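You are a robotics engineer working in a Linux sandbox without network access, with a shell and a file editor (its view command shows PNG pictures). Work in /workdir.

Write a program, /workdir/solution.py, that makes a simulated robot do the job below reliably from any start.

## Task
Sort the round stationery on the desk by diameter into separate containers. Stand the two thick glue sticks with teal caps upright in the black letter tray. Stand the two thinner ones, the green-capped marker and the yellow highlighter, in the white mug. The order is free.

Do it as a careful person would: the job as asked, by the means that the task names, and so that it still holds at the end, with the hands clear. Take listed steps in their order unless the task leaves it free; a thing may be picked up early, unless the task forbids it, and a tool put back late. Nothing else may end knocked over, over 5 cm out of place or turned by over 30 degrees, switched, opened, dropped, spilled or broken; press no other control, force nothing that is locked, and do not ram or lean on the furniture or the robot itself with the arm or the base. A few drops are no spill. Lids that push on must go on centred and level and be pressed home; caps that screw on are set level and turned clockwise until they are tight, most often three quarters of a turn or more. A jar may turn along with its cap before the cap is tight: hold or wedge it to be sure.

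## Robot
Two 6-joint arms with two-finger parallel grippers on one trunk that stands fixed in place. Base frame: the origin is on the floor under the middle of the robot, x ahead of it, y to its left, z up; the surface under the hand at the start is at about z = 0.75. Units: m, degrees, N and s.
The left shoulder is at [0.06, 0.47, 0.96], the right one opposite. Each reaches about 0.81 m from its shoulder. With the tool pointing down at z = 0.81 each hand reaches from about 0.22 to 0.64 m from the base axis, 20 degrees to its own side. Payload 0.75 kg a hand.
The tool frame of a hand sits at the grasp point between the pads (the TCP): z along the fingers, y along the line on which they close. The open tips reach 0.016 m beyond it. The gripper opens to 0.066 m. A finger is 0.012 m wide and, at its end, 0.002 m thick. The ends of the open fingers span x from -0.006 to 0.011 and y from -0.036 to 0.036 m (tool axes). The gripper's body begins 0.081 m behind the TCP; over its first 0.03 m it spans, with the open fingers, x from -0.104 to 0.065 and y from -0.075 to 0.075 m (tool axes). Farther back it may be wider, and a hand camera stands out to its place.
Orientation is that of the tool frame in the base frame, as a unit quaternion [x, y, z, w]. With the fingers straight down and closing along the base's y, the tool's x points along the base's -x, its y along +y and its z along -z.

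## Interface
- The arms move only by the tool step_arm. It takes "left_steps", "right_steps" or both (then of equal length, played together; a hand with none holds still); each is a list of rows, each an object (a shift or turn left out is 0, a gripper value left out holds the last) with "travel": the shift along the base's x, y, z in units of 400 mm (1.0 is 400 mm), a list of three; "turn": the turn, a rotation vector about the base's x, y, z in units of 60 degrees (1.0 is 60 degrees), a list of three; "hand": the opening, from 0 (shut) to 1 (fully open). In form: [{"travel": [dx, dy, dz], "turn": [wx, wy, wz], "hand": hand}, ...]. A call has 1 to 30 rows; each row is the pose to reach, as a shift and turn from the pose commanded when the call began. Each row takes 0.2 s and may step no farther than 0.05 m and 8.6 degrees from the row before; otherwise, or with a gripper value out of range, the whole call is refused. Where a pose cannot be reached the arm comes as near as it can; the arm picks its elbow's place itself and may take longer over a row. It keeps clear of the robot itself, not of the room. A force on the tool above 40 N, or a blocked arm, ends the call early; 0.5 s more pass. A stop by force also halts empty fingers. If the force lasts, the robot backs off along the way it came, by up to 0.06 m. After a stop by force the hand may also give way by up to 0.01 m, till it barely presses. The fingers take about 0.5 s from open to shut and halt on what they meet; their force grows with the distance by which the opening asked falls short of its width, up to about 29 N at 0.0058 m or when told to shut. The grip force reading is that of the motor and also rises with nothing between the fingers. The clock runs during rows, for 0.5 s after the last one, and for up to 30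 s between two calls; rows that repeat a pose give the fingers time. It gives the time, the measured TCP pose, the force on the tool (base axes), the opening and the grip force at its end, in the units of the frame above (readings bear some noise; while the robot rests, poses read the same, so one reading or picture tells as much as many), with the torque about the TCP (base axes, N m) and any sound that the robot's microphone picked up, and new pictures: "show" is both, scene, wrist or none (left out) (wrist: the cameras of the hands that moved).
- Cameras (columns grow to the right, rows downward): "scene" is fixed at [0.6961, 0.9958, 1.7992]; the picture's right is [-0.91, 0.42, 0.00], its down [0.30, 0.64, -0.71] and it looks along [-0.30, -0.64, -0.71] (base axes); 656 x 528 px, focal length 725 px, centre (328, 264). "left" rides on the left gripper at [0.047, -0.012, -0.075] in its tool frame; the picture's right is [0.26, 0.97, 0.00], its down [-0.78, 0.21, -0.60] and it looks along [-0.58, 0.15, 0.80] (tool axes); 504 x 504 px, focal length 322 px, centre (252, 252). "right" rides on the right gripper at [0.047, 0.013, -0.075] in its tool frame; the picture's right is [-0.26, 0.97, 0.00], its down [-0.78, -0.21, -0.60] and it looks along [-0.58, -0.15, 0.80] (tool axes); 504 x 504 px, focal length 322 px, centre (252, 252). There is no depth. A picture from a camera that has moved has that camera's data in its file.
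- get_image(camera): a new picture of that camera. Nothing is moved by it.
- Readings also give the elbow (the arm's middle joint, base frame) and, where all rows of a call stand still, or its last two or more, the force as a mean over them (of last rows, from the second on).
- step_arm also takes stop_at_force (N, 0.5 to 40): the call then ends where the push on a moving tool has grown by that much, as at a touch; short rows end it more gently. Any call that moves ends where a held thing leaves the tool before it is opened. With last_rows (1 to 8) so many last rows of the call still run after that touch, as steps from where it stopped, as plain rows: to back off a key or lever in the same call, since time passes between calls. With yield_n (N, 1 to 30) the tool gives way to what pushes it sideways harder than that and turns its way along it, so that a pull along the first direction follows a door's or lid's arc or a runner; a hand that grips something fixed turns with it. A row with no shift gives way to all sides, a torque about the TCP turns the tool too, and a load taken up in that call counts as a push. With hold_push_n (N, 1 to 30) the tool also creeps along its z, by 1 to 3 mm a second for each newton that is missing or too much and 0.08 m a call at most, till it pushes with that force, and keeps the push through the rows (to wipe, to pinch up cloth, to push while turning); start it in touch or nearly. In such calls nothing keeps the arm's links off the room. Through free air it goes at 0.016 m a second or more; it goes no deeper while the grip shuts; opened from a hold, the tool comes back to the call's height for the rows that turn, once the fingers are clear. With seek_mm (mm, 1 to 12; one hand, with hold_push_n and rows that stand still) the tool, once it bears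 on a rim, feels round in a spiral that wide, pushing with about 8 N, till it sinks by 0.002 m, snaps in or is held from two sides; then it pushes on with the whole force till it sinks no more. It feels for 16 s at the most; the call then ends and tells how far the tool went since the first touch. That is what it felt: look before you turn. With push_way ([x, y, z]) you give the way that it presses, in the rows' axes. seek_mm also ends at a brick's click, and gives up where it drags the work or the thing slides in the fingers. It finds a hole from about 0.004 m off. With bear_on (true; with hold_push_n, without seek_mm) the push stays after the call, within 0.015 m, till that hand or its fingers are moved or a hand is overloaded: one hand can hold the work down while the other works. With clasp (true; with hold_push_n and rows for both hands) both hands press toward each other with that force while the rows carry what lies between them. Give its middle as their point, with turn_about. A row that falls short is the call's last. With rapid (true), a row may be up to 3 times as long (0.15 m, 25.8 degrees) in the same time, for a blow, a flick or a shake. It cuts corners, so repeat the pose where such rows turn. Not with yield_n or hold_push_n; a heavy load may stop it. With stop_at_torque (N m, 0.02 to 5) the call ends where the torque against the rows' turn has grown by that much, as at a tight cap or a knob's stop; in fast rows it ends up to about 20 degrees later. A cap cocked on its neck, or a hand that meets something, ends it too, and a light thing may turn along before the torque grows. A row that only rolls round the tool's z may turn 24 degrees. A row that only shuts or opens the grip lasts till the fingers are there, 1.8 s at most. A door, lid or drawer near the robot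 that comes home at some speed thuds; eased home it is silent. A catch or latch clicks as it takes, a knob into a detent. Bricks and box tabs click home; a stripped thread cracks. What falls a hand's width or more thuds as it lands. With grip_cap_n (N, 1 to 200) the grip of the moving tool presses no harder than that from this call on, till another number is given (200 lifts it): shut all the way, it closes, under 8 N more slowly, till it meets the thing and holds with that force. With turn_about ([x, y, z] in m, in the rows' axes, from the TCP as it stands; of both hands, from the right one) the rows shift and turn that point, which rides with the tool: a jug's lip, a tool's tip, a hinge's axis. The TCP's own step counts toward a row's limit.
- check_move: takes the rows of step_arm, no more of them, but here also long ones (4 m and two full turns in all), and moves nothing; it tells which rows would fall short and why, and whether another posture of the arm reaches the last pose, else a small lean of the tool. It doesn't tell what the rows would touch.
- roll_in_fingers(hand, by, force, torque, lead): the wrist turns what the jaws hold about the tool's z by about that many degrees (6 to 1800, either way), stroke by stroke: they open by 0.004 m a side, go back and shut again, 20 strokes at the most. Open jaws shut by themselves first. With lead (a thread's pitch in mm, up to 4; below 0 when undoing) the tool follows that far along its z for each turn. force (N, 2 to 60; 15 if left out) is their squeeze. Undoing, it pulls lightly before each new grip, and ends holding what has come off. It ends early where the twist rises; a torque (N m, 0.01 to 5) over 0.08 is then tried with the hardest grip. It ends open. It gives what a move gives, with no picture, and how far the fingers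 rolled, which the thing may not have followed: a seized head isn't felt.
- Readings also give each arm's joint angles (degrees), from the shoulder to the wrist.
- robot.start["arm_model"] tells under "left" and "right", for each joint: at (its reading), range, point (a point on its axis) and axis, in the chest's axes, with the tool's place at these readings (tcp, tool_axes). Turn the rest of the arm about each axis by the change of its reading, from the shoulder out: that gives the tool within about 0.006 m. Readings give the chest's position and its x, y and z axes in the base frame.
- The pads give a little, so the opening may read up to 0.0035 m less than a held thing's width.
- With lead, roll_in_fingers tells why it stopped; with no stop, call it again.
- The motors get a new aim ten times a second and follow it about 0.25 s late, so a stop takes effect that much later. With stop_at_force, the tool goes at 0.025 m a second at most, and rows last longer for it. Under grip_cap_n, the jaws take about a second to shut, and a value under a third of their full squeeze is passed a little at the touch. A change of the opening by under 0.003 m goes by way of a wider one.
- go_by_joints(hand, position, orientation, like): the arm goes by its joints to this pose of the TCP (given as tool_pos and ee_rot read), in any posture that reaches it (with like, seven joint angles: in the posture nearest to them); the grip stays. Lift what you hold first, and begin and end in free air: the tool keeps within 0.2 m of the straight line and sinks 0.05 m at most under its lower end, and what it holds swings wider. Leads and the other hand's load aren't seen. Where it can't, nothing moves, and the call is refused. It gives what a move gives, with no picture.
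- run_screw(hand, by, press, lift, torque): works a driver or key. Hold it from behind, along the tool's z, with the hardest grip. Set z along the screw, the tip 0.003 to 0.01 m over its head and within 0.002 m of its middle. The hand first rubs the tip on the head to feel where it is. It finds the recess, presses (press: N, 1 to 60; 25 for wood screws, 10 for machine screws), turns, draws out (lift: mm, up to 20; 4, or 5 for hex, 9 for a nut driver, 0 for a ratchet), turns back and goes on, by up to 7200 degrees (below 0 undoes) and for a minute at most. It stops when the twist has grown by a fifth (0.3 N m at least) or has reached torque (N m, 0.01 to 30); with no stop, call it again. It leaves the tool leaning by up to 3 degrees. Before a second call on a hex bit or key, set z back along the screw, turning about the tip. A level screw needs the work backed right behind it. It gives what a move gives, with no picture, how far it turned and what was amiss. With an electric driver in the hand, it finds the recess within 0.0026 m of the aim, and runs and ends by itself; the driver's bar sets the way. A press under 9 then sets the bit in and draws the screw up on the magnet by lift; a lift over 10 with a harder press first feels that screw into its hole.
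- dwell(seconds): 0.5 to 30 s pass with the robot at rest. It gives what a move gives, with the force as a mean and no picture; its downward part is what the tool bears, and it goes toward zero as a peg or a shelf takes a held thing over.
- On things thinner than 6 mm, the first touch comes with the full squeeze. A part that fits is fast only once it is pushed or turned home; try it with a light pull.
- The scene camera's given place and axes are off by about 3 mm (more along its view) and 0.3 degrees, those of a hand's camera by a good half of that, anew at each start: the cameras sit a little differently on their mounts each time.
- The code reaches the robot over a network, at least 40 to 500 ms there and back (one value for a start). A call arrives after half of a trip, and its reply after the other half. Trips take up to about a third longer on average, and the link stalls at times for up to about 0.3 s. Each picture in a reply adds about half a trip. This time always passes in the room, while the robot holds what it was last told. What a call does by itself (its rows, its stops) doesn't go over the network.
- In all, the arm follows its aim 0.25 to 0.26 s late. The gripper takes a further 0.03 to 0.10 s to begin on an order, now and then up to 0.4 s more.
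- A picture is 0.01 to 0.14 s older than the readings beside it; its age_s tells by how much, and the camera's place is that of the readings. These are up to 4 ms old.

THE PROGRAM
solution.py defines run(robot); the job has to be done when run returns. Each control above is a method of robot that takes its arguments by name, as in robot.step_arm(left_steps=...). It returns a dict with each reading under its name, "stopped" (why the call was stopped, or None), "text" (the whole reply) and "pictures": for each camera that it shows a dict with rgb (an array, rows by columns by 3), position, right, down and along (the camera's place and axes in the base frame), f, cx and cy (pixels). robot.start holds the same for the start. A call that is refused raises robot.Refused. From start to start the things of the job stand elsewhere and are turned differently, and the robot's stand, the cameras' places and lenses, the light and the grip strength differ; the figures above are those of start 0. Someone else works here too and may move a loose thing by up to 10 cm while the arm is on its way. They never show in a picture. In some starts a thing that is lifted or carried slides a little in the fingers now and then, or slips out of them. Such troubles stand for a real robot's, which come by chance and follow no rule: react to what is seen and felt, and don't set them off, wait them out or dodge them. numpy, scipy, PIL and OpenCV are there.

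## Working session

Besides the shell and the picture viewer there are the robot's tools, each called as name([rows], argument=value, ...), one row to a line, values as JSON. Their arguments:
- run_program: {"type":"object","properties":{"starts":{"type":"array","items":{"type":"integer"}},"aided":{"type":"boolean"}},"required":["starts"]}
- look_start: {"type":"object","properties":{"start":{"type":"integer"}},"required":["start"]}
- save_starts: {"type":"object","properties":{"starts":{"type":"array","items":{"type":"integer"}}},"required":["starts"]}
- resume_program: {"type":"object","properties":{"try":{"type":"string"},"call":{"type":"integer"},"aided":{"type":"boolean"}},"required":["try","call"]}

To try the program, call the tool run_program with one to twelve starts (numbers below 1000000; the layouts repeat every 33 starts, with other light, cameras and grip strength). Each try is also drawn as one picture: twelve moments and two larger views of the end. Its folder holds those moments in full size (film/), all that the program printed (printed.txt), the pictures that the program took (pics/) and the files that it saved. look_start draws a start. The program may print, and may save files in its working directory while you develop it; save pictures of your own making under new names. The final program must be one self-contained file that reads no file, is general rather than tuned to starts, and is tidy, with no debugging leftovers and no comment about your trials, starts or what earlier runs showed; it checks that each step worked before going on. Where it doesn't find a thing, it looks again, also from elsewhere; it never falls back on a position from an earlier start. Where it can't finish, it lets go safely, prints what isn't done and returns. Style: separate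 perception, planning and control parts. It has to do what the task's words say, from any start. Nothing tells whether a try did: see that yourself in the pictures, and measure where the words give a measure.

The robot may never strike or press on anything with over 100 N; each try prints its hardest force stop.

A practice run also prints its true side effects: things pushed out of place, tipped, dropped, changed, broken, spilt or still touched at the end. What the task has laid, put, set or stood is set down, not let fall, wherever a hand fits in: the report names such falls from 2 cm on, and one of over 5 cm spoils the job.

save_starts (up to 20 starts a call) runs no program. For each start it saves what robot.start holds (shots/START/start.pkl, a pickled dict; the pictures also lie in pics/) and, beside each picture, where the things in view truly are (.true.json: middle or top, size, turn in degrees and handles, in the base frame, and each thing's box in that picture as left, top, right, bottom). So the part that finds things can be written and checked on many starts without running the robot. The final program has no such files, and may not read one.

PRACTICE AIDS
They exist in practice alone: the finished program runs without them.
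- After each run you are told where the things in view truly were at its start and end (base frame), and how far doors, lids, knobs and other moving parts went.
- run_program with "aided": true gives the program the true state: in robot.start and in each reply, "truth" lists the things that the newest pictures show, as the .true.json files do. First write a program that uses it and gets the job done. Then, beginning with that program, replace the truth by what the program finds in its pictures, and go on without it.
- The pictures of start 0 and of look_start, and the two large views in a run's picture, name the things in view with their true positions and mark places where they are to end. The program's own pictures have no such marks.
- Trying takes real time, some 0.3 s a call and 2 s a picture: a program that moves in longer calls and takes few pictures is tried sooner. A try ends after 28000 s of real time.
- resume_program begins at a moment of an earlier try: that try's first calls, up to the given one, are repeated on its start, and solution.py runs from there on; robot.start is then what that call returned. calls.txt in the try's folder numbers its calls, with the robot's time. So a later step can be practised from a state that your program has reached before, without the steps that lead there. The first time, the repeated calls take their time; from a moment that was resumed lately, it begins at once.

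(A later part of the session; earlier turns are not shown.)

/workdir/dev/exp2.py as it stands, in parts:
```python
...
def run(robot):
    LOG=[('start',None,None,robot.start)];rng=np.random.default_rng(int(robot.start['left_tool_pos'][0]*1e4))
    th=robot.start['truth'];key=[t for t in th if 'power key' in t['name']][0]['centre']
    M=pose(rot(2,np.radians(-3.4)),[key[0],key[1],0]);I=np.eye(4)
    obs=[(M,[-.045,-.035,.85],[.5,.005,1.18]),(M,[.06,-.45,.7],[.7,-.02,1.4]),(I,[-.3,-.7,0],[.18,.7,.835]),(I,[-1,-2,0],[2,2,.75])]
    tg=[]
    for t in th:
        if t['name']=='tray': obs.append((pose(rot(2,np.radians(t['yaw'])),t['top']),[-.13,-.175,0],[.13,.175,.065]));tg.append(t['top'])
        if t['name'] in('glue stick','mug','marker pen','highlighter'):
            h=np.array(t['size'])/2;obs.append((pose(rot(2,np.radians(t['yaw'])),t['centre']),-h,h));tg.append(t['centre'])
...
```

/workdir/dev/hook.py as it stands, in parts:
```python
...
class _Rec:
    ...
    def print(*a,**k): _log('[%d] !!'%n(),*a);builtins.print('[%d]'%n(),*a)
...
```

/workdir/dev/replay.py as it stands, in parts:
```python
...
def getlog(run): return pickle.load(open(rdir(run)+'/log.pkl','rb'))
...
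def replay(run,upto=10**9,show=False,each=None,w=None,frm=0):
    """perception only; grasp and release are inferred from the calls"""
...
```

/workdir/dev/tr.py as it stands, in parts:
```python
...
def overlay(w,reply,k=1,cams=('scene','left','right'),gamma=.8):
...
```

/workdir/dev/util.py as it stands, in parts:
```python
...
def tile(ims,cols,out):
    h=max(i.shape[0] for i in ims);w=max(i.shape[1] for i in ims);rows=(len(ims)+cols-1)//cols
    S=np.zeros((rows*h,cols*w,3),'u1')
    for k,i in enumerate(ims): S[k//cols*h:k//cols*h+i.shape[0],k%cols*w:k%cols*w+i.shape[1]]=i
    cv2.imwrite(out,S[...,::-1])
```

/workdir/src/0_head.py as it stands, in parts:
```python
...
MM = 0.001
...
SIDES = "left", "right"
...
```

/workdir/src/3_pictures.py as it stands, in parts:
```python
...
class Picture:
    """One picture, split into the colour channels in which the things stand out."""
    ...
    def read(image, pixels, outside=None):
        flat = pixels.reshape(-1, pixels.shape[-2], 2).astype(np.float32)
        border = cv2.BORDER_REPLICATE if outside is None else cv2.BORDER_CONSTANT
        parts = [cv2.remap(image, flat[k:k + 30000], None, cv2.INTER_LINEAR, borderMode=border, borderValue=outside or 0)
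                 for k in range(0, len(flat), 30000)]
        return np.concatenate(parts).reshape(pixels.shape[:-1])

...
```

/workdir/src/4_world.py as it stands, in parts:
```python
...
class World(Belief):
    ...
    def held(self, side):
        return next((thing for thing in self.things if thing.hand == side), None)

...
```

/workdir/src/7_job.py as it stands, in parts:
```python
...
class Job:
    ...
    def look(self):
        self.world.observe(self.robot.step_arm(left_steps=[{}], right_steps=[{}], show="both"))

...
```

```bash
cd /workdir; cat dev/hook.py dev/replay.py dev/tr.py dev/t_plan.py dev/par.sh; ls dev runs
```

```text
# ---- development harness
import pickle, time, traceback, builtins
_NAMES={'mug':'mug','marker':'marker pen','highlighter':'highlighter','first glue stick':'glue stick','second glue stick':'glue stick','letter tray':'tray','monitor':'right monitor power key'}
_LINES=[]
def _log(*a): _LINES.append(' '.join(str(x) for x in a))
def _pack(r,k):
    if not isinstance(r,dict): return r
    r=dict(r)
    if r.get('pictures'):
        pickle.dump({c:{**p,'rgb':cv2.imencode('.png',np.ascontiguousarray(p['rgb']))[1].tobytes()} for c,p in r['pictures'].items()},open('look_%03d.pkl'%k,'wb'))
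        r['pictures']=k
    return r
class _Rec:
    def __init__(s,robot): s.r=robot;s.start=robot.start;s.Refused=robot.Refused;s.log=[('start',{},_pack(robot.start,0))]
    def __getattr__(s,n):
        def f(**k):
            try: r=getattr(s.r,n)(**k)
            except s.Refused as e: s.log.append((n,k,str(e)));raise
            s.log.append((n,k,_pack(r,len(s.log))));return r
        return f
def _short(w,r):
    out=[]
    for t in w.things:
        tag=t.name[:3]+('@' if t.hand else ':')
        if t.T is None: out.append(tag+'-');continue
        E=w.where(t);c=[]
        for x in r.get('truth',[]):
            if x['name']==_NAMES[t.name]:
                p=np.array(x.get('centre',x.get('top')),float)
                if t is w.mug: p=p-.019*heading(x['yaw']*DEG)-.0475*UP
                if t is w.tray: p=p-.004*UP
                if t is w.monitor: p=p+[-.04,.002,-.116]
                c.append(E[:3,3]-p)
        e='%.0f,%.0f,%.0f'%tuple(min(c,key=norm)/MM+0) if c else '(%.0f,%.0f,%.0f)'%tuple(E[:3,3]/MM)
        a=np.degrees(np.arccos(np.clip(E[2,2],-1,1)))
        out.append(tag+e.replace('-0','0')+''.join(sorted(c[0].upper() for c in t.witnesses))+('^%d'%a if isinstance(t.shape,Rod) and 3<a and abs(a-90*(not t.shape.stripes))>3 else ''))
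    return ' '.join(out)
def _instrument(n):
    global print
    def print(*a,**k): _log('[%d] !!'%n(),*a);builtins.print('[%d]'%n(),*a)
    ob=World.observe
    def observe(w,r):
        t=time.process_time();ob(w,r);_log(' [%d] look %.0fs'%(n(),time.process_time()-t),_short(w,r))
    World.observe=observe
    gl=Arm.glide
    def glide(a,goal,*x,**y):
        k=n();gl(a,goal,*x,**y);m=twist_between(a.world.tool(a.side),goal)
        _log(' [%d] glide x%d miss %s %.1fdeg'%(n(),n()-k,(m[3:]/MM).round(1),norm(m[:3])/DEG))
    Arm.glide=glide
    ap=Job.approach
    def approach(j,m):
        T=m.anchor.T@m.goal@(inv(m.rod.T) if m.rod.hand else np.eye(4))
        _log('[%d] %s %s %s cost %.1f tilt %.0f q %s route %d open %.0f at %s'%(n(),'SET' if m.rod.hand else 'PICK',m.rod.name,m.side,m.cost,np.degrees(np.arccos(np.clip(-T[2,2],-1,1))*-np.sign(T[2,0])),np.degrees(m.posture).round().astype(int),len(m.route),m.opening/MM,(T[:3,3]/MM).round().astype(int)),'in '+m.anchor.name)
        def held():
            if m.rod.hand: _log('   held',(m.rod.T[:3,3]/MM).round(1),'%.1f'%np.degrees(np.arctan2(m.rod.T[0,2],m.rod.T[2,2])),'width %.1f'%(j.world.openings[m.side]/MM))
        held();ap(j,m);held()
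    Job.approach=approach
    pv=Planner.plan_view
    def plan_view(p,side,point,tried):
        r=pv(p,side,point,tried);_log('[%d] VIEW'%n(),side,(point/MM).round(),r[0] is not None);return r
    Planner.plan_view=plan_view
_run=run
def run(robot):
    rec=_Rec(robot);_instrument(lambda:len(rec.log)-1)
    try: _run(rec)
    except Exception: print(traceback.format_exc())
    finally: pickle.dump(rec.log,open('log.pkl','wb'));open('trace.txt','w').write('\n'.join(_LINES)+'\n')
from tr import *
import re,time,copy
np.set_printoptions(precision=2,suppress=True,linewidth=170)
_h=open('/workdir/dev/hook.py').read();exec(_h[_h.index('_NAMES='):_h.index('_LINES')]);exec(_h[_h.index('def _short'):_h.index('def _instrument')])
def rdir(run): return '/workdir/runs/'+run
def getlog(run): return pickle.load(open(rdir(run)+'/log.pkl','rb'))
def unpack(run,r):
    r=dict(r)
    if isinstance(r.get('pictures'),int):
        P=pickle.load(open(rdir(run)+'/look_%03d.pkl'%r['pictures'],'rb'))
        r['pictures']={c:{**p,'rgb':cv2.imdecode(np.frombuffer(p['rgb'],'u1'),1)} for c,p in P.items()}
    return r
def replay(run,upto=10**9,show=False,each=None,w=None,frm=0):
    """perception only; grasp and release are inferred from the calls"""
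    L=getlog(run)
    if w is None:
        st=unpack(run,L[0][2]);w=World(st);w.observe({**st,'pictures':{'scene':st['pictures']['scene']}});w.lose(w.tray)
        if show: print(' [0]',_short(w,st))
    for k,(n,a,r) in enumerate(L):
        if k<=frm or isinstance(r,str): continue
        if k>upto: break
        side=next((s for s in SIDES if s+'_steps' in a),None);rows=a.get('%s_steps'%side,[{}]);hands=[x['hand'] for x in rows if 'hand' in x]
        if hands and hands[-1]>0 and w.held(side): w.release(w.held(side))
        if isinstance(r['pictures'],int):
            r=unpack(run,r);t=time.process_time()
            if each and each(w,k,r): return w
            w.observe(r)
            if show: print(' [%d] %.0fs'%(k,time.process_time()-t),_short(w,r),flush=True)
        else: w.read(r)
        if hands and hands[-1]==0 and w.openings[side]>.008:
            tp=w.tool(side)[:3,3];rod=min([t for t in w.things if isinstance(t.shape,Rod) and t.T is not None],key=lambda t:t.shape.distance(carry(inv(t.T),tp[None]))[0]);w.grasp(rod,side)
        for s in SIDES:
            if w.held(s) and w.openings[s]<w.held(s).shape.radius: w.lose(w.held(s))
    return w
def reply(run,k): return unpack(run,getlog(run)[k][2])
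if __name__=='__main__':
    replay(sys.argv[1],int(sys.argv[2]) if len(sys.argv)>2 else 10**9,True)
from lib import *
from util import *
def true_things(th,keyxy=None):
    out=[]
    for t in th:
        n=t['name'];y=t.get('yaw',0)*DEG
        if n=='glue stick' and t['tilt']<20: out.append((n,GLUE_STICK,pose(p=[*t['centre'][:2],t['foot_top_z'][0]+.0485])))
        if n=='marker pen': out.append((n,MARKER,pose(lying(y),[*t['centre'][:2],.759])))
        if n=='highlighter': out.append((n,HIGHLIGHTER,pose(lying(y),[*t['centre'][:2],.7583])))
        if n=='mug': out.append((n,Mug(),pose(turn(2,y),np.r_[t['centre'][:2],.75]-.019*heading(y))))
        if n=='tray': out.append((n,Tray(),pose(turn(2,y),[*t['top'][:2],.75])))
    if keyxy is not None: out.append(('monitor',Monitor(),pose(turn(2,-3.4*DEG),[keyxy[0]-.04,keyxy[1]+.002,.75])))
    return out
def toolpose(r,side): return pose(Rotation.from_quat(r[side+'_ee_rot']).as_matrix(),r[side+'_tool_pos'])
def joints(r,side): return np.radians(np.delete(r[side+'_joint angles'],2))
def draw(im,pic,shape,T,hidden=None,k=2):
    o=Outline(pic,shape,T,hidden);off,f,seen=o.measure(2)
    for p,a,b,c in zip(o.pixels,off,f,seen):
        cv2.circle(im,tuple(np.round(((p+.5)*k-.5)*16).astype(int)),18,(0,255,0) if b else (255,0,0) if c else (90,90,255),-1,cv2.LINE_AA,4)
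NAMES={'mug':'mug','marker':'marker pen','highlighter':'highlighter','first glue stick':'glue stick','second glue stick':'glue stick','letter tray':'tray','monitor':'monitor'}
def errors(w,TH):
    out={}
    for t in w.things:
        c=[T for n,sh,T in TH if n==NAMES[t.name]]
        if t.T is None: out[t.name]=None;continue
        if not c: out[t.name]=(np.zeros(3),0);continue
        E=w.where(t);T=min(c,key=lambda T:norm(T[:3,3]-E[:3,3]))
        a=np.degrees(np.arccos(np.clip(E[:3,2]@T[:3,2] if t.shape.is_round else abs(E[:3,0]@T[:3,0]),-1,1)))
        out[t.name]=((E[:3,3]-T[:3,3])/MM,a)
    return out
def short(w,TH):
    e=errors(w,TH)
    return ' '.join('%s:%s'%(t.name[:3],'-' if e[t.name] is None else '%.0f,%.0f,%.0f/%.0f%s#%d'%(*e[t.name][0],e[t.name][1],''.join(c[0].upper() for c in t.witnesses),0)) for t in w.things)
def overlay(w,reply,k=1,cams=('scene','left','right'),gamma=.8):
    ims=[]
    for c in cams:
        if c not in reply['pictures']: continue
        d=reply['pictures'][c];pic=Picture(c,d);w.aim(pic)
        pic.blank_robot([w.arm_balls(o) for o in SIDES if o!=c],(w.told[c],w.openings[c]) if c in SIDES else None)
        im=cv2.resize((255*(np.asarray(d['rgb'])/255.)**gamma).astype('u1'),None,fx=k,fy=k,interpolation=cv2.INTER_CUBIC)
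        for t in w.things:
            if t.T is not None: draw(im,pic,t.shape,w.where(t),w.hiding(t),k)
        ims.append(im)
    return ims
def trace(w,names):
    f=w.follow
    def follow(t,pics):
        T=w.where(t);m=f(t,pics)
        if t.name in names: print('   ',t.name,(T[:3,3]/MM).round(),T[:3,2].round(2),'->',(w.where(t)[:3,3]/MM).round(),[(p.camera,x.shown,x.missed) for p,x in zip(pics,m)])
        return m
    w.follow=follow
from tr import *
import time
np.set_printoptions(precision=2,suppress=True,linewidth=160)
def ideal(s,handle=True):
    st=load(s);w=World(st);TH=true_things(truth(s),key(s));sticks=[t for t in TH if t[0]=='glue stick']
    for t in w.things:
        c=[x for x in TH if x[0]==NAMES[t.name]]
        if t.name.startswith('second'): c=c[1:]
        if not c: continue
        T=c[0][2]
        if t is w.mug:
            y=np.arctan2(T[1,0],T[0,0]);T=pose(p=T[:3,3])
            if handle: t.shape.weigh_handle(100*(np.cos(Mug.YAWS-y)>np.cos(13*DEG)))
        w.place(t,T,w.RESTING)
    for sd in SIDES: setq(w,sd,Planner.LOOKOUT)
    return w
def setq(w,sd,q): w.joints[sd]=q.copy();w.told[sd]=w.chains[sd].tool(q)
def describe(w,m):
    T=m.anchor.T@m.goal@(inv(m.rod.T) if m.rod.hand else np.eye(4))
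    return '%s c%.1f tilt%d q5=%d r%d o%d'%(m.side[0],m.cost,np.degrees(np.arccos(np.clip(-T[2,2],-1,1))*-np.sign(T[2,0])),np.degrees(m.posture[4]),len(m.route),m.opening/MM),T
if __name__=='__main__':
  for s in map(int,sys.argv[1:]):
    w=ideal(s);p=Planner(w);out=[];t0=time.time()
    for rod in [*w.sticks,w.highlighter,w.marker]:
        if rod.T is None or w.home(rod).T is None: out.append('?');continue
        m=p.plan_grasp(rod,w.home(rod))
        if not m:
            m=p.plan_grasp(rod,None);out.append('NOGRASP' if not m else 'RELAY '+describe(w,m)[0]);continue
        d,T=describe(w,m);sp=Space(w,m.side);q=sp.line(m.posture,shifted(T,m.way_out),T)[-1];setq(w,m.side,q);w.grasp(rod,m.side)
        way,line,g=sp.way_out(q,T,sp.ways_out(T,.02,sp.load(),True),2*rod.shape.radius,sp.load(),rod);setq(w,m.side,line[-1])
        m2=p.plan_setting(m.side,w.home(rod))
        if not m2: out.append(d+' NOSET');w.lose(rod);continue
        d2,T=describe(w,m2);G=m2.anchor.T@m2.goal;out.append(d+'>'+d2[2:-4]+(' DOWN' if G[2,2]<0 else ''))
        setq(w,m.side,sp.line(m2.posture,shifted(T,m2.way_out),T)[-1]);w.release(rod)
        if w.home(rod) is w.mug: rod.T=max([w.mug.T@L for L in w.mug.shape.leans(rod.shape)],key=lambda L:L[:3,2]@G[:3,2]-norm(L[:3,3]-G[:3,3]))
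        assert w.is_home(rod)
        setq(w,m.side,Planner.LOOKOUT)
    print(s,' | '.join(out),'%.0fs'%(time.time()-t0),flush=True)
export OMP_NUM_THREADS=1 OPENBLAS_NUM_THREADS=1
p=$1; shift; a=(); b=(); i=0; for x in "$@"; do if ((i++%2)); then b+=($x); else a+=($x); fi; done
python3 $p ${a[@]} > /tmp/o1 2>&1 & python3 $p ${b[@]} > /tmp/o2 2>&1; wait; cat /tmp/o1 /tmp/o2
dev:
__pycache__
a.png
b.png
bundle.py
camerr.py
cams.pkl
cams2.pkl
colors.py
dims.py
env.py
exp1.py
exp2.py
exp3.py
exp4.py
fitcam.py
fric.py
geo0.py
grip.py
hook.py
kin.py
lib.py
par.sh
regress.py
regress2.py
replay.py
sheet.py
t_balls.py
t_held.py
t_mon.py
t_ov.py
t_plan.py
t_ref.py
t_ref2.py
t_start.py
t_tr.py
t_tray.py
t_why.py
tab.py
tr.py
traym.py
util.py
zoom.py

runs:
003_start0
004_start1
004_start4
004_start9
005_start0
006_start0
007_start0
008_start0
009_start0
010_start1
010_start2
010_start3
010_start7
```

```bash
cd /workdir; ls runs/010_start1 | head -50; cat runs/010_start1/trace.txt | cut -c1-210 | head -90; cat dev/t_held.py
```

```text
calls.txt
film
film.png
log.pkl
look_000.pkl
look_005.pkl
look_008.pkl
look_011.pkl
look_013.pkl
look_016.pkl
look_018.pkl
look_022.pkl
look_025.pkl
look_029.pkl
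look_032.pkl
look_034.pkl
look_036.pkl
look_039.pkl
look_042.pkl
look_045.pkl
look_047.pkl
look_050.pkl
look_054.pkl
look_057.pkl
look_059.pkl
look_062.pkl
look_064.pkl
look_067.pkl
look_070.pkl
look_074.pkl
look_079.pkl
look_081.pkl
look_083.pkl
look_086.pkl
look_088.pkl
look_090.pkl
look_093.pkl
look_096.pkl
look_099.pkl
look_101.pkl
look_104.pkl
look_108.pkl
look_110.pkl
look_112.pkl
look_115.pkl
look_118.pkl
look_120.pkl
look_122.pkl
look_125.pkl
look_128.pkl
 [0] look 6s mug:-4,0,1S mar:-6,-2,0S hig:-3,-1,0S fir:-4,-1,0S sec:-4,0,0S let:1,1,0S mon:-3,0,0S
 [5] look 4s mug:-3,-3,1LRS mar:-5,-4,0LS hig:-1,-4,0LRS fir:-3,-3,1LRS sec:-3,-2,0LRS let:1,-1,0LRS mon:-2,-3,0RS
[6] PICK first glue stick left cost 1.6 tilt 23 q [ 50  36  71   5  51 -12] route 1 open 46 at [438  -8 832] in first glue stick
 [8] look 1s mug:-3,-2,1LRS mar:-4,-3,0S hig:-2,-3,0RS fir:-2,-2,1LRS sec:-2,-2,1RS let:1,-2,0S mon:-1,-1,0LRS
 [10] glide x2 miss [-0.5  0.7 -0.7] 0.3deg
 [11] look 0s mug:-3,-2,1LRS mar:-4,-3,0 hig:-2,-3,0RS fir:-2,-2,1LRS sec:-2,-2,1S let:1,-2,0S mon:-1,-1,0LRS
 [12] glide x1 miss [1.3 1.3 0.7] 0.4deg
 [13] look 0s mug:-4,-1,1LRS mar:-4,-3,0 hig:-2,-3,0RS fir:-2,-2,1L sec:-2,-2,1S let:1,-2,0S mon:-1,0,0LRS
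 [15] glide x1 miss [2.2 1.1 9.6] 0.9deg
 [16] look 0s mug:-4,-1,1RS mar:-4,-3,0 hig:-2,-3,0RS fir@-2,-2,0L sec:-3,-2,1RS let:0,-2,0RS mon:-1,0,0LRS
[16] SET first glue stick left cost 0.5 tilt 21 q [ 13   1 109  22  61 -71] route 1 open 44 at [418 323 836] in letter tray
   held [15.7  0.1 30.6] -158.5 width 23.9
 [18] look 1s mug:-4,-1,1LRS mar:-4,-3,0S hig:-2,-3,0RS fir@-2,-2,1L sec:-3,-2,1RS let:0,-2,0LRS mon:-1,0,0LRS
 [21] glide x3 miss [ 0.  -0.4 -1.4] 0.5deg
 [22] look 1s mug:-4,-1,1LRS mar:-4,-3,0S hig:-2,-3,0RS fir@1,-16,-1L^38 sec:-3,-2,1RS let:0,-2,0RS mon:-1,0,0LRS
 [24] glide x2 miss [0.5 1.  0.4] 0.4deg
 [25] look 0s mug:-4,-1,1RS mar:-4,-3,0S hig:-2,-2,0RS fir@0,-12,-22L sec:-3,-2,1RS let:0,-2,0RS mon:-1,0,0RS
 [26] glide x1 miss [0.8 0.5 1.3] 0.3deg
   held [-0.8 -0.  49.7] 162.7 width 23.9
 [28] glide x1 miss [1.6 1.4 1. ] 1.0deg
 [29] look 2s mug:-4,-1,1RS mar:-4,-3,0S hig:-2,-2,0RS fir:-4,-2,-1LS^89 sec:-3,-2,1RS let:0,-2,0RS mon:-1,0,0RS
[30] PICK first glue stick left cost 2.7 tilt -15 q [ 35  30  79  -9  83 -36] route 1 open 46 at [432 275 770] in first glue stick
 [32] look 1s mug:-4,-1,1RS mar:-4,-2,0S hig:-2,-2,0RS fir:-4,-3,-1LS^89 sec:-2,-2,1RS let:0,-2,0RS mon:-1,0,0RS
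 [33] glide x1 miss [-0.9 -0.1 -0.3] 0.3deg
 [34] look 1s mug:-3,-1,1RS mar:-4,-2,0S hig:-2,-2,0RS fir:-4,-3,-1L^89 sec:-2,-2,1RS let:1,-2,0RS mon:0,0,0RS
 [35] glide x1 miss [-1.   1.1 -0.4] 0.1deg
 [36] look 0s mug:-3,-1,1RS mar:-4,-2,0S hig:-2,-3,0RS fir:-4,-2,-1L^90 sec:-2,-2,1R let:1,-2,0S mon:0,0,0RS
 [38] glide x1 miss [-0.2 -0.4  2.9] 0.7deg
 [39] look 1s mug:-3,-1,1RS mar:-4,-2,0S hig:-2,-3,0RS fir@-4,-2,0^89 sec:-2,-2,1RS let:1,-2,0RS mon:0,0,0RS
[39] SET first glue stick left cost 1.1 tilt 75 q [   4   38   80   55  116 -132] route 2 open 44 at [420 298 835] in letter tray
   held [31.7 -0.  11.2] -104.9 width 23.3
 [42] look 0s mug:-3,-1,1RS mar:-4,-2,0LS hig:-2,-2,0RS fir@-2,0,0 sec:-2,-2,1RS let:(418,326,750)RS mon:0,0,0RS
[42] VIEW right [418. 296. 951.] False
[42] VIEW right [418. 296. 951.] False
 [44] glide x2 miss [ 0.1  0.2 -0.3] 0.7deg
 [45] look 1s mug:-3,-1,1RS mar:-4,-2,0S hig:-2,-3,0RS fir@-1,1,0 sec:-2,-2,0LRS let:(418,326,750)LRS mon:0,0,0RS
 [46] glide x1 miss [-0.2  0.9 -0.9] 0.3deg
 [47] look 1s mug:-3,-1,1RS mar:-4,-2,0S hig:-2,-3,0RS fir@-1,1,-1 sec:-2,-2,1LRS let:(418,326,750)LRS mon:0,0,0RS
   held [31.7  0.  11.2] -104.9 width 23.3
 [49] glide x1 miss [ 1.1  0.9 -1.2] 0.5deg
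 [50] look 2s mug:-4,-2,1RS mar:-4,-3,0LS hig:-2,-3,0RS fir:-1,2,0 sec:-3,-2,1LRS let:0,-2,0RS mon:-1,0,0RS
[51] PICK second glue stick left cost 1.6 tilt 15 q [ 42  32  74  15  67 -68] route 2 open 46 at [417  74 832] in second glue stick
 [54] look 1s mug:-4,-2,1LRS mar:-4,-3,0S hig:-2,-3,0RS fir:-3,-1,0S sec:-3,-2,1LRS let:0,-2,0S mon:-1,0,0RS
 [56] glide x2 miss [ 0.6 -1.3  0.9] 0.8deg
 [57] look 1s mug:-4,-2,1LRS mar:-4,-3,0LS hig:-2,-3,0RS fir:-3,-1,0S sec:-2,-2,1LRS let:0,-2,0RS mon:-1,0,0RS
 [58] glide x1 miss [-0.3  0.8 -1.4] 0.3deg
 [59] look 1s mug:-4,-2,1LRS mar:-4,-3,0LS hig:-2,-2,0RS fir:-3,-1,0S sec:-2,-2,1LR let:0,-2,0S mon:-1,0,0RS
 [61] glide x1 miss [1.3 1.  3.7] 0.4deg
 [62] look 2s mug:-4,-2,1RS mar:-4,-3,0S hig:-2,-2,0RS fir:-3,-1,0S sec@-2,-2,0L let:1,-2,0RS mon:-1,0,0RS
[62] SET second glue stick left cost 1.1 tilt 14 q [  9  19  84  15  80 -99] route 1 open 44 at [487 353 835] in letter tray
   held [11.5 -0.1 31.5] -165.6 width 23.8
 [64] look 3s mug:-3,-1,1LRS mar:-4,-3,0S hig:-2,-2,0RS fir:-3,-2,1L sec@-2,-1,1L let:0,-2,0LRS mon:-1,0,0RS
 [66] glide x2 miss [-0.1  0.1 -0. ] 0.4deg
 [67] look 1s mug:-3,-1,1LRS mar:-4,-3,0S hig:-2,-2,0RS fir:-3,-2,1 sec@-2,-1,1L let:0,-2,0RS mon:-1,0,0RS
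 [69] glide x2 miss [-2.2  0.6 -1.8] 0.3deg
 [70] look 1s mug:-3,-1,1LRS mar:-4,-3,0S hig:-2,-2,0RS fir:-3,-2,1 sec@-1,-1,1L let:0,-2,0RS mon:-1,0,0RS
 [71] glide x1 miss [-1.8  0.8 -1.9] 0.8deg
   held [11.5 -0.2 31.4] -165.2 width 23.8
 [73] glide x1 miss [-0.6 -2.6  1.8] 0.4deg
 [74] look 2s mug:-3,-1,0LRS mar:-4,-3,0S hig:-1,-2,0RS fir:-3,-2,1S sec:-2,-2,1L let:0,-2,0LRS mon:0,0,0RS
[77] PICK highlighter right cost 5.2 tilt 30 q [  -7   21   98   33   65 -106] route 1 open 39 at [ 502 -347  767] in highlighter
 [79] look 1s mug:-3,-1,0LRS mar:-4,-2,0S hig:-1,-2,0LRS fir:-3,-1,1S sec:-2,-1,1LS let:0,-2,0LRS mon:0,0,0RS
 [80] glide x1 miss [ 1.4 -0.3 -0.8] 0.3deg
 [81] look 1s mug:-3,-1,1LRS mar:-4,-2,0S hig:-2,-2,-1RS fir:-3,-1,1S sec:-2,-1,1LS let:-1,-2,0LS mon:0,0,0S
[81] !! the highlighter is not where it was
 [82] glide x1 miss [-0.4  1.5  2.4] 0.4deg
 [83] look 1s mug:-3,-1,1LRS mar:-4,-2,0S hig:-2,-2,-1RS fir:-3,-1,1S sec:-2,-1,1LS let:-1,-2,0LRS mon:0,0,0RS
[84] PICK highlighter right cost 5.1 tilt 45 q [  -8   29   92   49   69 -113] route 1 open 39 at [ 551 -266  766] in highlighter
 [86] look 0s mug:-3,-1,1LS mar:-4,-2,0S hig:-2,-2,-1RS fir:-3,-1,1S sec:-2,-1,1LS let:-1,-2,0LS mon:0,0,0RS
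 [87] glide x1 miss [ 0.3 -0.5 -1.3] 0.6deg
 [88] look 1s mug:-3,-1,1LS mar:-4,-2,0S hig:-2,-2,-1RS fir:-3,-1,1S sec:-2,-1,1LS let:0,-2,0LS mon:0,0,0S
 [89] glide x1 miss [-0.9  0.  -1.3] 0.4deg
 [90] look 1s mug:-3,-1,1LS mar:-4,-2,0S hig:-2,-2,-1RS fir:-3,-1,1S sec:-2,-1,1LS let:0,-2,0LS mon:0,0,0S
 [92] glide x1 miss [0.3 0.3 4.4] 0.6deg
 [93] look 1s mug:-3,-1,0LS mar:-3,-2,0RS hig@-2,-3,0RS fir:-3,-1,1S sec:-2,-1,1LS let:0,-2,0LS mon:1,0,0S
[93] SET highlighter right cost 2.1 tilt -40 q [  47   25   77  -36   53 -118] route 2 open 27 at [ 503 -124  863] in mug
   held [-22.8   0.1  35.7] -45.2 width 14.7
 [96] look 0s mug:-3,-1,0LRS mar:-3,-2,0S hig@-1,-2,0RS^175 fir:-3,-1,1S sec:-2,-1,1LS let:0,-2,0LS mon:1,0,0RS
 [98] glide x2 miss [ 0.2  0.4 -0.1] 0.4deg
 [99] look 1s mug:-3,-1,0LRS mar:-3,-2,0S hig@-2,-2,1LRS^174 fir:-3,-1,1S sec:-2,-1,1LS let:0,-2,0LS mon:1,0,0S
 [100] glide x1 miss [ 1.   0.1 -1.3] 0.4deg
 [101] look 1s mug:-2,-1,0LRS mar:-3,-2,0S hig@-1,-2,0RS^175 fir:-3,-1,1S sec:-2,-1,1LS let:0,-2,0LS mon:1,0,0S
   held [-22.1   0.   35.2] -45.0 width 14.7
 [103] glide x1 miss [0.4 2.3 3. ] 0.3deg
 [104] look 1s mug:-2,-1,1LRS mar:-2,-2,0RS hig:-1,-2,-1LRS^179 fir:-2,-2,1S sec:-2,-1,1LS let:0,-2,0LS mon:1,1,0S
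[105] PICK marker right cost 1.5 tilt -7 q [ 54  26  80  -3  81 -27] route 2 open 40 at [ 329 -130  767] in marker
 [108] look 1s mug:-2,-1,1LS mar:-2,-2,0RS hig:-1,-2,-1LS^179 fir:-2,-1,1S sec:-2,-1,1LS let:0,-2,0LRS mon:1,1,0S
 [109] glide x1 miss [ 0.4  0.5 -1. ] 0.6deg
 [110] look 0s mug:-2,-1,1LS mar:-2,-2,0RS hig:-1,-2,-1LS^179 fir:-2,-1,1S sec:-2,-1,1LS let:0,-2,0LS mon:1,1,0S
 [111] glide x1 miss [1.2 0.4 0.7] 0.3deg
from replay import *
ims=[]
for run,ks in (('010_start1',(16,22,39,62)),('010_start2',(42,65)),('010_start3',(42,)),('010_start7',(67,))):
    for k in ks:
        r=reply(run,k);ims.append(cv2.resize(r['pictures']['left']['rgb'][20:340,130:370],None,fx=1.6,fy=1.6,interpolation=cv2.INTER_CUBIC))
tile(ims,4,'a.png')
```

```bash
cd /workdir; grep -n -B8 -A3 "left the tool" runs/010_start*/trace.txt | cut -c1-230 | grep -v "glide" | sed 's/runs.010_//' | head -90
```

```text
start1/trace.txt-347- [419] look 0s mug:-2,-2,1RS mar:-1,-3,-1LRS hig:-2,-3,0RS^179 fir:-3,0,1S sec:-2,0,1S let:0,-2,0LS mon:1,-1,0RS
start1/trace.txt-348-[420] PICK marker left cost 0.9 tilt 15 q [ 61  30  72 -14  71  64] route 1 open 40 at [398  40 768] in marker
start1/trace.txt-349- [422] look 0s mug:-2,-2,1RS mar:-1,-3,-1LRS hig:-2,-3,0RS^179 fir:-3,0,1S sec:-2,0,1S let:0,-2,0LRS mon:1,-1,0RS
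start1/trace.txt-351- [424] look 0s mug:-2,-2,1RS mar:-1,-3,-1LRS hig:-2,-3,0RS^179 fir:-3,0,1S sec:-2,0,1S let:0,-2,0S mon:1,-1,0RS
start1/trace.txt-353- [426] look 0s mug:-2,-2,1RS mar:-1,-3,-1LR hig:-2,-3,0RS^179 fir:-3,0,1S sec:-2,0,1S let:0,-2,0S mon:1,-1,0RS
start1/trace.txt:354:[428] !! the left arm was stopped: stopped in row 12 (left hand): the held thing left the tool; the commanded pose is now the measured one
start1/trace.txt-355-[428] !! the marker slipped out of the hand
start1/trace.txt-357- [430] look 0s mug:-2,-2,1RS mar:-1,-3,-1LRS hig:-2,-3,0RS^179 fir:-3,0,1S sec:-2,0,1S let:0,-2,0RS mon:1,-1,0RS
start1/trace.txt-358-[431] PICK marker left cost 0.9 tilt 15 q [ 62  27  78 -14  68  62] route 1 open 40 at [377  42 768] in marker
start1/trace.txt-359- [433] look 0s mug:-2,-2,1RS mar:-1,-3,-1LRS hig:-2,-3,0RS^179 fir:-3,0,1S sec:-2,0,1S let:0,-2,0LS mon:1,-1,0RS
start1/trace.txt-361- [437] look 0s mug:-2,-2,1RS mar:-1,-3,-1LRS hig:-2,-3,0RS^179 fir:-3,0,1S sec:-2,0,1S let:0,-2,0S mon:1,-1,0RS
start1/trace.txt-363- [439] look 0s mug:-2,-2,1RS mar:-1,-3,-1RS hig:-2,-3,0RS^179 fir:-3,0,1S sec:-2,0,1S let:0,-2,0S mon:1,-1,0RS
start1/trace.txt:364:[441] !! the left arm was stopped: stopped in row 10 (left hand): the held thing left the tool; the commanded pose is now the measured one
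start1/trace.txt-365-[441] !! the marker slipped out of the hand
start1/trace.txt-367- [443] look 0s mug:-2,-2,1RS mar:-1,-3,-1LRS hig:-2,-3,0RS^179 fir:-3,0,1S sec:-2,0,1S let:0,-2,0LS mon:1,-1,0RS
--
start2/trace.txt-160- [181] look 1s mug:-1,-12,0S mar:1,-13,0LRS hig:(306,-125,816)^157 fir:1,-10,0S sec:1,-9,0S let:3,-11,0LRS mon:1,-11,0RS
start2/trace.txt-161-[182] PICK marker left cost 1.3 tilt 7 q [58 29 75 -4 70 29] route 1 open 40 at [364  22 767] in marker
start2/trace.txt-162- [184] look 1s mug:-1,-12,0S mar:1,-13,0LRS hig:(306,-125,816)^157 fir:1,-10,0S sec:1,-9,0S let:3,-11,0LRS mon:1,-11,0RS
start2/trace.txt-164- [186] look 1s mug:-1,-12,0S mar:1,-13,0LRS hig:(306,-125,816)^157 fir:1,-10,0S sec:1,-9,0S let:3,-11,0S mon:1,-11,0RS
start2/trace.txt-166- [188] look 1s mug:-1,-12,0S mar:1,-13,0LRS hig:(306,-125,816)^157 fir:1,-10,0S sec:1,-9,0S let:3,-11,0S mon:1,-11,0RS
start2/trace.txt:167:[190] !! the left arm was stopped: stopped in row 14 (left hand): the held thing left the tool; the commanded pose is now the measured one
start2/trace.txt-168-[190] !! the marker slipped out of the hand
start2/trace.txt-170- [192] look 1s mug:-1,-12,0 mar:1,-13,-1LRS hig:(306,-125,816)^157 fir:1,-10,0S sec:1,-9,0S let:3,-12,0LS mon:1,-11,0RS
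--
start2/trace.txt-248-[286] VIEW right [ 312. -138.  840.] True
start2/trace.txt-249- [289] look 1s mug:-1,-12,0R mar:0,-14,-1LRS hig:-1,-11,0R^157 fir:1,-10,0S sec:1,-8,0S let:3,-13,0S mon:1,-12,0S
start2/trace.txt-250-[292] PICK marker left cost 1.1 tilt 15 q [51 29 75  2 61 -9] route 1 open 40 at [419  -3 768] in marker
start2/trace.txt-251- [294] look 1s mug:-1,-12,0 mar:0,-14,-1LRS hig:(306,-125,816)^157 fir:1,-10,0S sec:1,-8,0S let:3,-13,0S mon:1,-12,0RS
start2/trace.txt-253- [296] look 1s mug:-1,-12,0 mar:0,-14,-1LRS hig:(306,-125,816)^157 fir:1,-10,0S sec:1,-8,0S let:3,-13,0S mon:1,-12,0RS
start2/trace.txt-255- [299] look 1s mug:-1,-12,0S mar:0,-14,-1LRS hig:(306,-125,816)^157 fir:1,-10,0S sec:1,-8,0S let:3,-13,0S mon:1,-12,0RS
start2/trace.txt:256:[301] !! the left arm was stopped: stopped in row 13 (left hand): the held thing left the tool; the commanded pose is now the measured one
start2/trace.txt-257-[301] !! the marker slipped out of the hand
start2/trace.txt-259- [303] look 1s mug:-1,-12,0S mar:0,-14,-1LRS hig:-1,-11,0^157 fir:1,-10,0S sec:1,-8,0S let:3,-13,0S mon:1,-12,0RS
start2/trace.txt-260-[304] PICK marker left cost 1.2 tilt 15 q [ 50  27  78   4  60 -13] route 1 open 40 at [419  11 768] in marker
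start2/trace.txt-261- [306] look 1s mug:-1,-12,0 mar:0,-13,-1LRS hig:(306,-125,816)^157 fir:1,-10,0S sec:1,-8,0S let:4,-13,0S mon:1,-12,0LRS
start2/trace.txt-263- [309] look 0s mug:-1,-12,0 mar:0,-13,-1LRS hig:(306,-125,816)^157 fir:1,-10,0S sec:1,-8,0S let:4,-13,0S mon:1,-12,0RS
start2/trace.txt-265- [311] look 0s mug:-1,-12,0S mar:0,-13,-1LR hig:(306,-125,816)^157 fir:1,-10,0S sec:1,-8,0S let:4,-13,0S mon:1,-12,0RS
start2/trace.txt:266:[313] !! the left arm was stopped: stopped in row 12 (left hand): the held thing left the tool; the commanded pose is now the measured one
start2/trace.txt-267-[313] !! the marker slipped out of the hand
start2/trace.txt-269- [315] look 1s mug:-1,-12,0 mar:-1,-14,-1LRS hig:-1,-11,0S^157 fir:1,-10,0S sec:1,-8,0S let:4,-13,0RS mon:1,-12,0RS
--
start3/trace.txt-40- [51] look 1s mug:0,-2,1RS mar:1,-4,0S hig:2,-2,0RS fir:1,-1,1S sec:1,-1,-1LS^90 let:2,-2,0RS mon:3,0,0RS
start3/trace.txt-41-[52] PICK second glue stick left cost 8.0 tilt -15 q [ 35  -6 130 -18  56 -85] route 1 open 46 at [329 362 770] in second glue stick
start3/trace.txt-42- [54] look 0s mug:0,-2,1RS mar:1,-4,0S hig:2,-2,0RS fir:1,-1,1S sec:1,-1,-1LS^90 let:2,-2,0RS mon:3,0,0RS
start3/trace.txt-44- [56] look 0s mug:0,-2,1RS mar:1,-4,0S hig:2,-2,0RS fir:1,-1,1S sec:1,-1,-1L^89 let:2,-2,0RS mon:3,0,0RS
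start3/trace.txt-46- [59] look 1s mug:0,-2,1RS mar:1,-4,0S hig:2,-2,0RS fir:1,-1,1 sec:1,-1,-1L^89 let:2,-2,0RS mon:3,0,0RS
start3/trace.txt:47:[61] !! the left arm was stopped: stopped in row 13 (left hand): the held thing left the tool; the commanded pose is now the measured one
start3/trace.txt-48-[61] !! the second glue stick slipped out of the hand
start3/trace.txt-50- [63] look 1s mug:0,-2,1RS mar:1,-4,0S hig:2,-2,0RS fir:1,-1,1S sec:1,-1,-1S^90 let:2,-2,0RS mon:3,0,0RS
```

```bash
cd /workdir/dev; cat > t_slip.py <<'E'
from replay import *
for run,ks in (('010_start1',(426,427,428,430,439,440,441,443)),('010_start2',(188,189,190,192,299,300,301,303)),('010_start3',(59,60,61,63))):
    L=getlog(run)
    for k in ks:
        n,a,r=L[k]
        print(run,k,n,len(a.get('left_steps',[])),'w %.1f'%(r['left_width']/MM),'F',r['left_grasp_force'],np.round(np.array(r['left_tool_pos'])*1000),r['left_contact_force'],[(t['name'],np.round(t['centre'],3).tolist(),t.get('yaw')) for t in r.get('truth',[]) if t['name']=='marker pen' or run[-1]=='3' and t['name']=='glue stick'])
        if r['stopped']: print(r['text'][:330].replace('\n',' | '));print([l for l in r['text'].split('\n') if 'sound' in l or 'heard' in l])
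E
python3 t_slip.py; grep -n "PICK" ../runs/010_start*/trace.txt | grep marker | awk '{print $1,$4,$8}' | sed 's/..runs.010_//' | tr '\n' ';'; echo; cat ../runs/010_start1/printed.txt | tail -5
```

```text
010_start1 426 step_arm 1 w 39.7 F 0.1 [396.  29. 773.] [-10.8, 16.4, 5.1] [('marker pen', [0.443, 0.043, 0.76], 180.0)]
010_start1 427 step_arm 5 w 16.7 F 18.6 [398.  28. 774.] [-6.8, 11.2, 4.3] [('marker pen', [0.444, 0.042, 0.76], -180.0)]
010_start1 428 step_arm 17 w 0.0 F 16.3 [400.  27. 875.] [3.3, -5.4, 6.3] [('marker pen', [0.422, 0.042, 0.76], 176.0)]
time: 904.8 | left_tool_pos: [0.4003, 0.0272, 0.8754] | left_ee_rot: [-0.002, 0.986, -0.011, 0.168] | left_contact_force: [3.3, -5.4, 6.3] | left_moment: [0.3, 0.23, 0.1] | left_width: 0.0 | left_grasp_force: 16.3 | left_joint angles: [58.0, 38.3, 0.0, 70.1, -17.9, 61.3, 65.4] | left_elbow: [0.1834, 0.2696, 1.1589] | right_tool_pos: [0.307, -0.29
[]
010_start1 430 step_arm 1 w 0.0 F 16.3 [383.  32. 918.] [3.7, -4.2, -7.4] [('marker pen', [0.422, 0.042, 0.76], 176.0)]
010_start1 439 step_arm 1 w 40.1 F 0.0 [375.  31. 774.] [-8.1, 11.9, 5.5] [('marker pen', [0.422, 0.042, 0.76], 176.0)]
010_start1 440 step_arm 5 w 16.9 F 21.0 [376.  31. 774.] [-9.1, 16.8, 3.7] [('marker pen', [0.423, 0.042, 0.76], 176.0)]
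010_start1 441 step_arm 17 w 0.1 F 17.0 [379.  33. 850.] [4.7, -7.8, 4.3] [('marker pen', [0.421, 0.045, 0.76], 176.0)]
time: 927.3 | left_tool_pos: [0.3793, 0.033, 0.8503] | left_ee_rot: [0.039, 0.986, 0.0, 0.162] | left_contact_force: [4.7, -7.8, 4.3] | left_moment: [0.29, 0.21, 0.15] | left_width: 0.0001 | left_grasp_force: 17.0 | left_joint angles: [59.5, 37.6, 0.0, 76.4, -18.7, 57.2, 63.9] | left_elbow: [0.1751, 0.2716, 1.1603] | right_tool_pos: [0.307, -0.29
[]
010_start1 443 step_arm 1 w 0.1 F 16.9 [356.  37. 920.] [0.3, 0.3, -9.2] [('marker pen', [0.421, 0.045, 0.76], 176.0)]
010_start2 188 step_arm 1 w 39.8 F 0.0 [364.  31. 768.] [-6.9, 10.2, 5.3] [('marker pen', [0.4, 0.014, 0.759], 151.0)]
010_start2 189 step_arm 5 w 18.9 F 27.6 [364.  31. 768.] [-8.8, 11.0, 5.1] [('marker pen', [0.4, 0.012, 0.759], 151.0)]
010_start2 190 step_arm 16 w 0.0 F 24.7 [366.  28. 884.] [4.3, -5.3, 5.1] [('marker pen', [0.368, 0.02, 0.76], 148.0)]
time: 578.3 | left_tool_pos: [0.3663, 0.0278, 0.8841] | left_ee_rot: [0.2, 0.977, -0.038, 0.064] | left_contact_force: [4.3, -5.3, 5.1] | left_moment: [0.27, 0.28, 0.01] | left_width: 0.0 | left_grasp_force: 24.7 | left_joint angles: [56.1, 35.4, 0.0, 71.8, -2.2, 64.6, 33.6] | left_elbow: [0.1846, 0.2871, 1.1692] | right_tool_pos: [0.3102, -0.288
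[]
010_start2 192 step_arm 1 w 0.0 F 24.5 [359.  31. 910.] [-0.6, 1.4, -8.9] [('marker pen', [0.368, 0.02, 0.76], 148.0)]
010_start2 299 step_arm 1 w 40.4 F 0.0 [419.   9. 769.] [-13.4, 17.6, 3.9] [('marker pen', [0.441, -0.027, 0.76], 121.0)]
010_start2 300 step_arm 5 w 16.7 F 31.0 [419.   9. 769.] [-4.8, 7.0, 4.5] [('marker pen', [0.442, -0.027, 0.76], 120.0)]
010_start2 301 step_arm 16 w 0.0 F 22.1 [420.   6. 873.] [5.4, -7.1, 5.1] [('marker pen', [0.44, -0.014, 0.76], 119.0)]
time: 821.4 | left_tool_pos: [0.4202, 0.0065, 0.8728] | left_ee_rot: [0.437, 0.889, -0.075, 0.112] | left_contact_force: [5.4, -7.1, 5.1] | left_moment: [0.34, 0.31, -0.04] | left_width: 0.0 | left_grasp_force: 22.1 | left_joint angles: [51.4, 41.9, 0.0, 63.3, 2.7, 59.6, -2.2] | left_elbow: [0.2133, 0.2773, 1.1441] | right_tool_pos: [0.3111, -0.2
[]
010_start2 303 step_arm 1 w 0.0 F 21.9 [411.  20. 911.] [-0.6, 0.7, -8.1] [('marker pen', [0.44, -0.014, 0.76], 119.0)]
010_start3 59 step_arm 1 w 45.9 F 0.0 [329. 362. 773.] [2.2, -1.1, 4.9] [('glue stick', [0.337, 0.373, 0.767], 139.0), ('glue stick', [0.41, 0.42, 0.802], 44.0), ('marker pen', [0.336, -0.073, 0.759], 144.0)]
010_start3 60 step_arm 5 w 23.2 F 33.0 [328. 362. 772.] [-1.2, 1.1, 6.6] [('glue stick', [0.337, 0.374, 0.766], 139.0), ('glue stick', [0.41, 0.42, 0.802], 44.0), ('marker pen', [0.336, -0.073, 0.759], 144.0)]
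010_start3 61 step_arm 13 w 0.2 F 22.8 [332. 361. 888.] [1.4, -0.4, 6.5] [('glue stick', [0.324, 0.357, 0.767], 143.0), ('glue stick', [0.41, 0.42, 0.802], 44.0), ('marker pen', [0.336, -0.073, 0.759], 144.0)]
time: 135.9 | left_tool_pos: [0.3322, 0.3606, 0.8882] | left_ee_rot: [0.908, 0.394, 0.132, -0.057] | left_contact_force: [1.4, -0.4, 6.5] | left_moment: [0.15, 0.28, 0.11] | left_width: 0.0002 | left_grasp_force: 22.8 | left_joint angles: [32.9, -3.6, 0.0, 131.3, -21.1, 51.2, -87.1] | left_elbow: [0.0939, 0.4467, 1.2616] | right_tool_pos: [0.3056
[]
010_start3 63 step_arm 1 w 0.2 F 23.2 [327. 359. 898.] [1.4, 0.9, -9.2] [('glue stick', [0.324, 0.357, 0.767], 143.0), ('glue stick', [0.41, 0.42, 0.802], 44.0), ('marker pen', [0.336, -0.073, 0.759], 144.0)]
.start1/trace.txt:86:[105] right -7;.start1/trace.txt:104:[126] right -8;.start1/trace.txt:122:[148] right -8;.start1/trace.txt:140:[169] right -8;.start1/trace.txt:158:[189] right -8;.start1/trace.txt:177:[214] right -8;.start1/trace.txt:195:[237] right -8;.start1/trace.txt:213:[260] right -8;.start1/trace.txt:231:[283] right -8;.start1/trace.txt:249:[307] right -8;.start1/trace.txt:276:[334] left 22;.start1/trace.txt:294:[354] left 15;.start1/trace.txt:312:[378] left 15;.start1/trace.txt:330:[399] left 15;.start1/trace.txt:348:[420] left 15;.start1/trace.txt:358:[431] left 15;.start1/trace.txt:368:[444] left 15;.start1/trace.txt:386:[467] left 15;.start1/trace.txt:408:[492] left 15;.start2/trace.txt:114:[125] left 7;.start2/trace.txt:134:[150] left 15;.start2/trace.txt:143:[162] left 7;.start2/trace.txt:161:[182] left 7;.start2/trace.txt:173:[198] left 7;.start2/trace.txt:191:[218] left 7;.start2/trace.txt:209:[238] left 7;.start2/trace.txt:230:[265] left 15;.start2/trace.txt:250:[292] left 15;.start2/trace.txt:260:[304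] left 15;.start2/trace.txt:272:[321] left 15;.start2/trace.txt:292:[346] left 15;.start2/trace.txt:312:[373] left 15;.start2/trace.txt:332:[398] left 15;.start2/trace.txt:352:[426] left 15;.start3/trace.txt:73:[96] right 7;.start7/trace.txt:81:[106] right 7;.start7/trace.txt:99:[126] right 22;.start7/trace.txt:117:[147] right 22;.start7/trace.txt:135:[169] right 22;.start7/trace.txt:154:[192] right 23;.start7/trace.txt:172:[212] right 23;.start7/trace.txt:190:[233] right 22;.start7/trace.txt:197:[240] right 15;.start7/trace.txt:215:[262] right 15;.start7/trace.txt:233:[285] right 22;.start7/trace.txt:251:[307] right 15;.start7/trace.txt:270:[333] right 15;.start7/trace.txt:288:[354] right 22;.start7/trace.txt:306:[377] right 22;.start7/trace.txt:324:[398] right 23;.start7/trace.txt:342:[419] right 15;.start7/trace.txt:360:[442] right 15;.start7/trace.txt:378:[464] right 22;.start7/trace.txt:396:[485] right 15;.start7/trace.txt:414:[507] right 15;.start7/trace.txt:432:[528] right 22;
[441] the left arm was stopped: stopped in row 10 (left hand): the held thing left the tool; the commanded pose is now the measured one
[441] the marker slipped out of the hand
[477] there is no way to set the marker down
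[478] there is no way to set the marker down
[515] Not done: marker
```

```bash
cd /workdir; cat > solution.py <<'E'
import numpy as np
def run(robot):
    for k in range(9):
        r=robot.step_arm(left_steps=[{"travel":[0,0,0.015/0.4]}],show="both")
        print(k,np.round(r['left_tool_pos'],3),r['left_width'],r['left_grasp_force'],r['stopped'],[(t['centre'],t['tilt']) for t in r.get('truth',[]) if t['name']=='glue stick' and t['centre'][0]<0.38])
        if r['stopped']: break
E
head -3 runs/010_start3/calls.txt; sed -n 58,64p runs/010_start3/calls.txt | cut -c1-200
```

```text
1 6.7 s go_by_joints
2 7.8 s step_arm
3 9.3 s go_by_joints
58 129.3 s step_arm
59 130.2 s step_arm
60 132.7 s step_arm
61 135.9 s step_arm
62 137.0 s step_arm
63 137.8 s step_arm
64 141.2 s step_arm
```

resume_program(try="010_start3", call=60, aided=true)

```text
start 3: the program ran to its end; ended at 139 s after 6 calls; force stops 0; side effects: glue stick tipped; glue stick was dropped, not set down; glue stick was let fall 6 cm into its place; picture: runs/011_start3/film.png
truly, at the start (base frame, m): glue stick middle [0.38, 0.075, 0.798], turned 164.0 degrees; tray top [0.409, 0.42, 0.754], turned 95.0 degrees; glue stick middle [0.451, -0.015, 0.798], turned 43.0 degrees; marker pen middle [0.336, -0.073, 0.759], turned 144.0 degrees; mug middle [0.503, -0.163, 0.797], turned -148.0 degrees; highlighter middle [0.478, -0.375, 0.758], turned 86.0 degrees; right monitor power key middle [0.599, -0.217, 0.866], slid to -0.0 (shut 0.0, open 0.002); right monitor brighter key middle [0.625, -0.218, 0.867], slid to -0.0 (shut 0.0, open 0.002); right monitor dimmer key middle [0.647, -0.219, 0.868], slid to -0.0 (shut 0.0, open 0.002)
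truly, at the end (base frame, m): glue stick middle [0.335, 0.356, 0.767], turned 141.0 degrees; tray top [0.409, 0.42, 0.754], turned 95.0 degrees; glue stick middle [0.41, 0.42, 0.802], turned 44.0 degrees; marker pen middle [0.336, -0.073, 0.759], turned 144.0 degrees; mug middle [0.503, -0.163, 0.797], turned -148.0 degrees; highlighter middle [0.478, -0.375, 0.758], turned 86.0 degrees; letter tray middle [0.409, 0.42, 0.782], turned 95.0 degrees; right monitor power key middle [0.599, -0.217, 0.866], slid to -0.0 (shut 0.0, open 0.002)
truly, parts that move: right monitor power key slides from 0 (shut) to 2 (open) mm: -0 at the start, -0 to -0 on the way, -0 at the end; right monitor brighter key slides from 0 (shut) to 2 (open) mm: -0 at the start, -0 to -0 on the way, -0 at the end; right monitor dimmer key slides from 0 (shut) to 2 (open) mm: -0 at the start, -0 to -0 on the way, -0 at the end; right monitor screen turns from 0 (shut) to 12 (open) degrees: 1.6 at the start, 1.6 to 1.6 on the way, 1.6 at the end; folder cover turns from 0 (shut) to 180 (open) degrees: 180 at the start, 180 to 180 on the way, 180 at the end
0 [0.323 0.365 0.778] 0.0234 32.8 None [([0.332, 0.376, 0.772], 90)]
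1 [0.321 0.366 0.793] 0.0234 32.4 None [([0.33, 0.377, 0.787], 90)]
2 [0.321 0.366 0.807] 0.0234 33.2 None [([0.33, 0.377, 0.801], 90)]
3 [0.321 0.366 0.822] 0.0234 33.5 None [([0.33, 0.377, 0.816], 90)]
4 [0.322 0.365 0.836] 0.0245 0.1 None [([0.33, 0.376, 0.828], 80)]
5 [0.325 0.363 0.844] 0.0 23.2 stopped in row 1 (left hand): the held thing left the tool; the commanded pose is now the measured one [([0.335, 0.356, 0.767], 90)]
```

```bash
cd /workdir/dev; export OMP_NUM_THREADS=1; cat > t_held2.py <<'E'
from replay import *
ims=[]
for run,ks in (('010_start1',(16,22,62,93)),('010_start2',(42,)),('010_start3',(42,))):
    def each(w,k,r):
        if k in ks:
            w.read(r);side=next(s for s in SIDES if w.held(s));rod=w.held(side)
            im=overlay(w,r,1,(side,))[0];pic=Picture(side,r['pictures'][side])
            ch=np.clip(pic.channels[rod.shape.channel]/rod.shape.contrast*100,0,255).astype('u1')
            ims.append(cv2.resize(np.hstack([im[0:380,150:350],np.dstack([ch]*3)[0:380,150:350]]),None,fx=1.3,fy=1.3))
    replay(run,max(ks),each=each)
tile(ims,3,'a.png')
E
python3 t_held2.py
```

```text
(no output)
```

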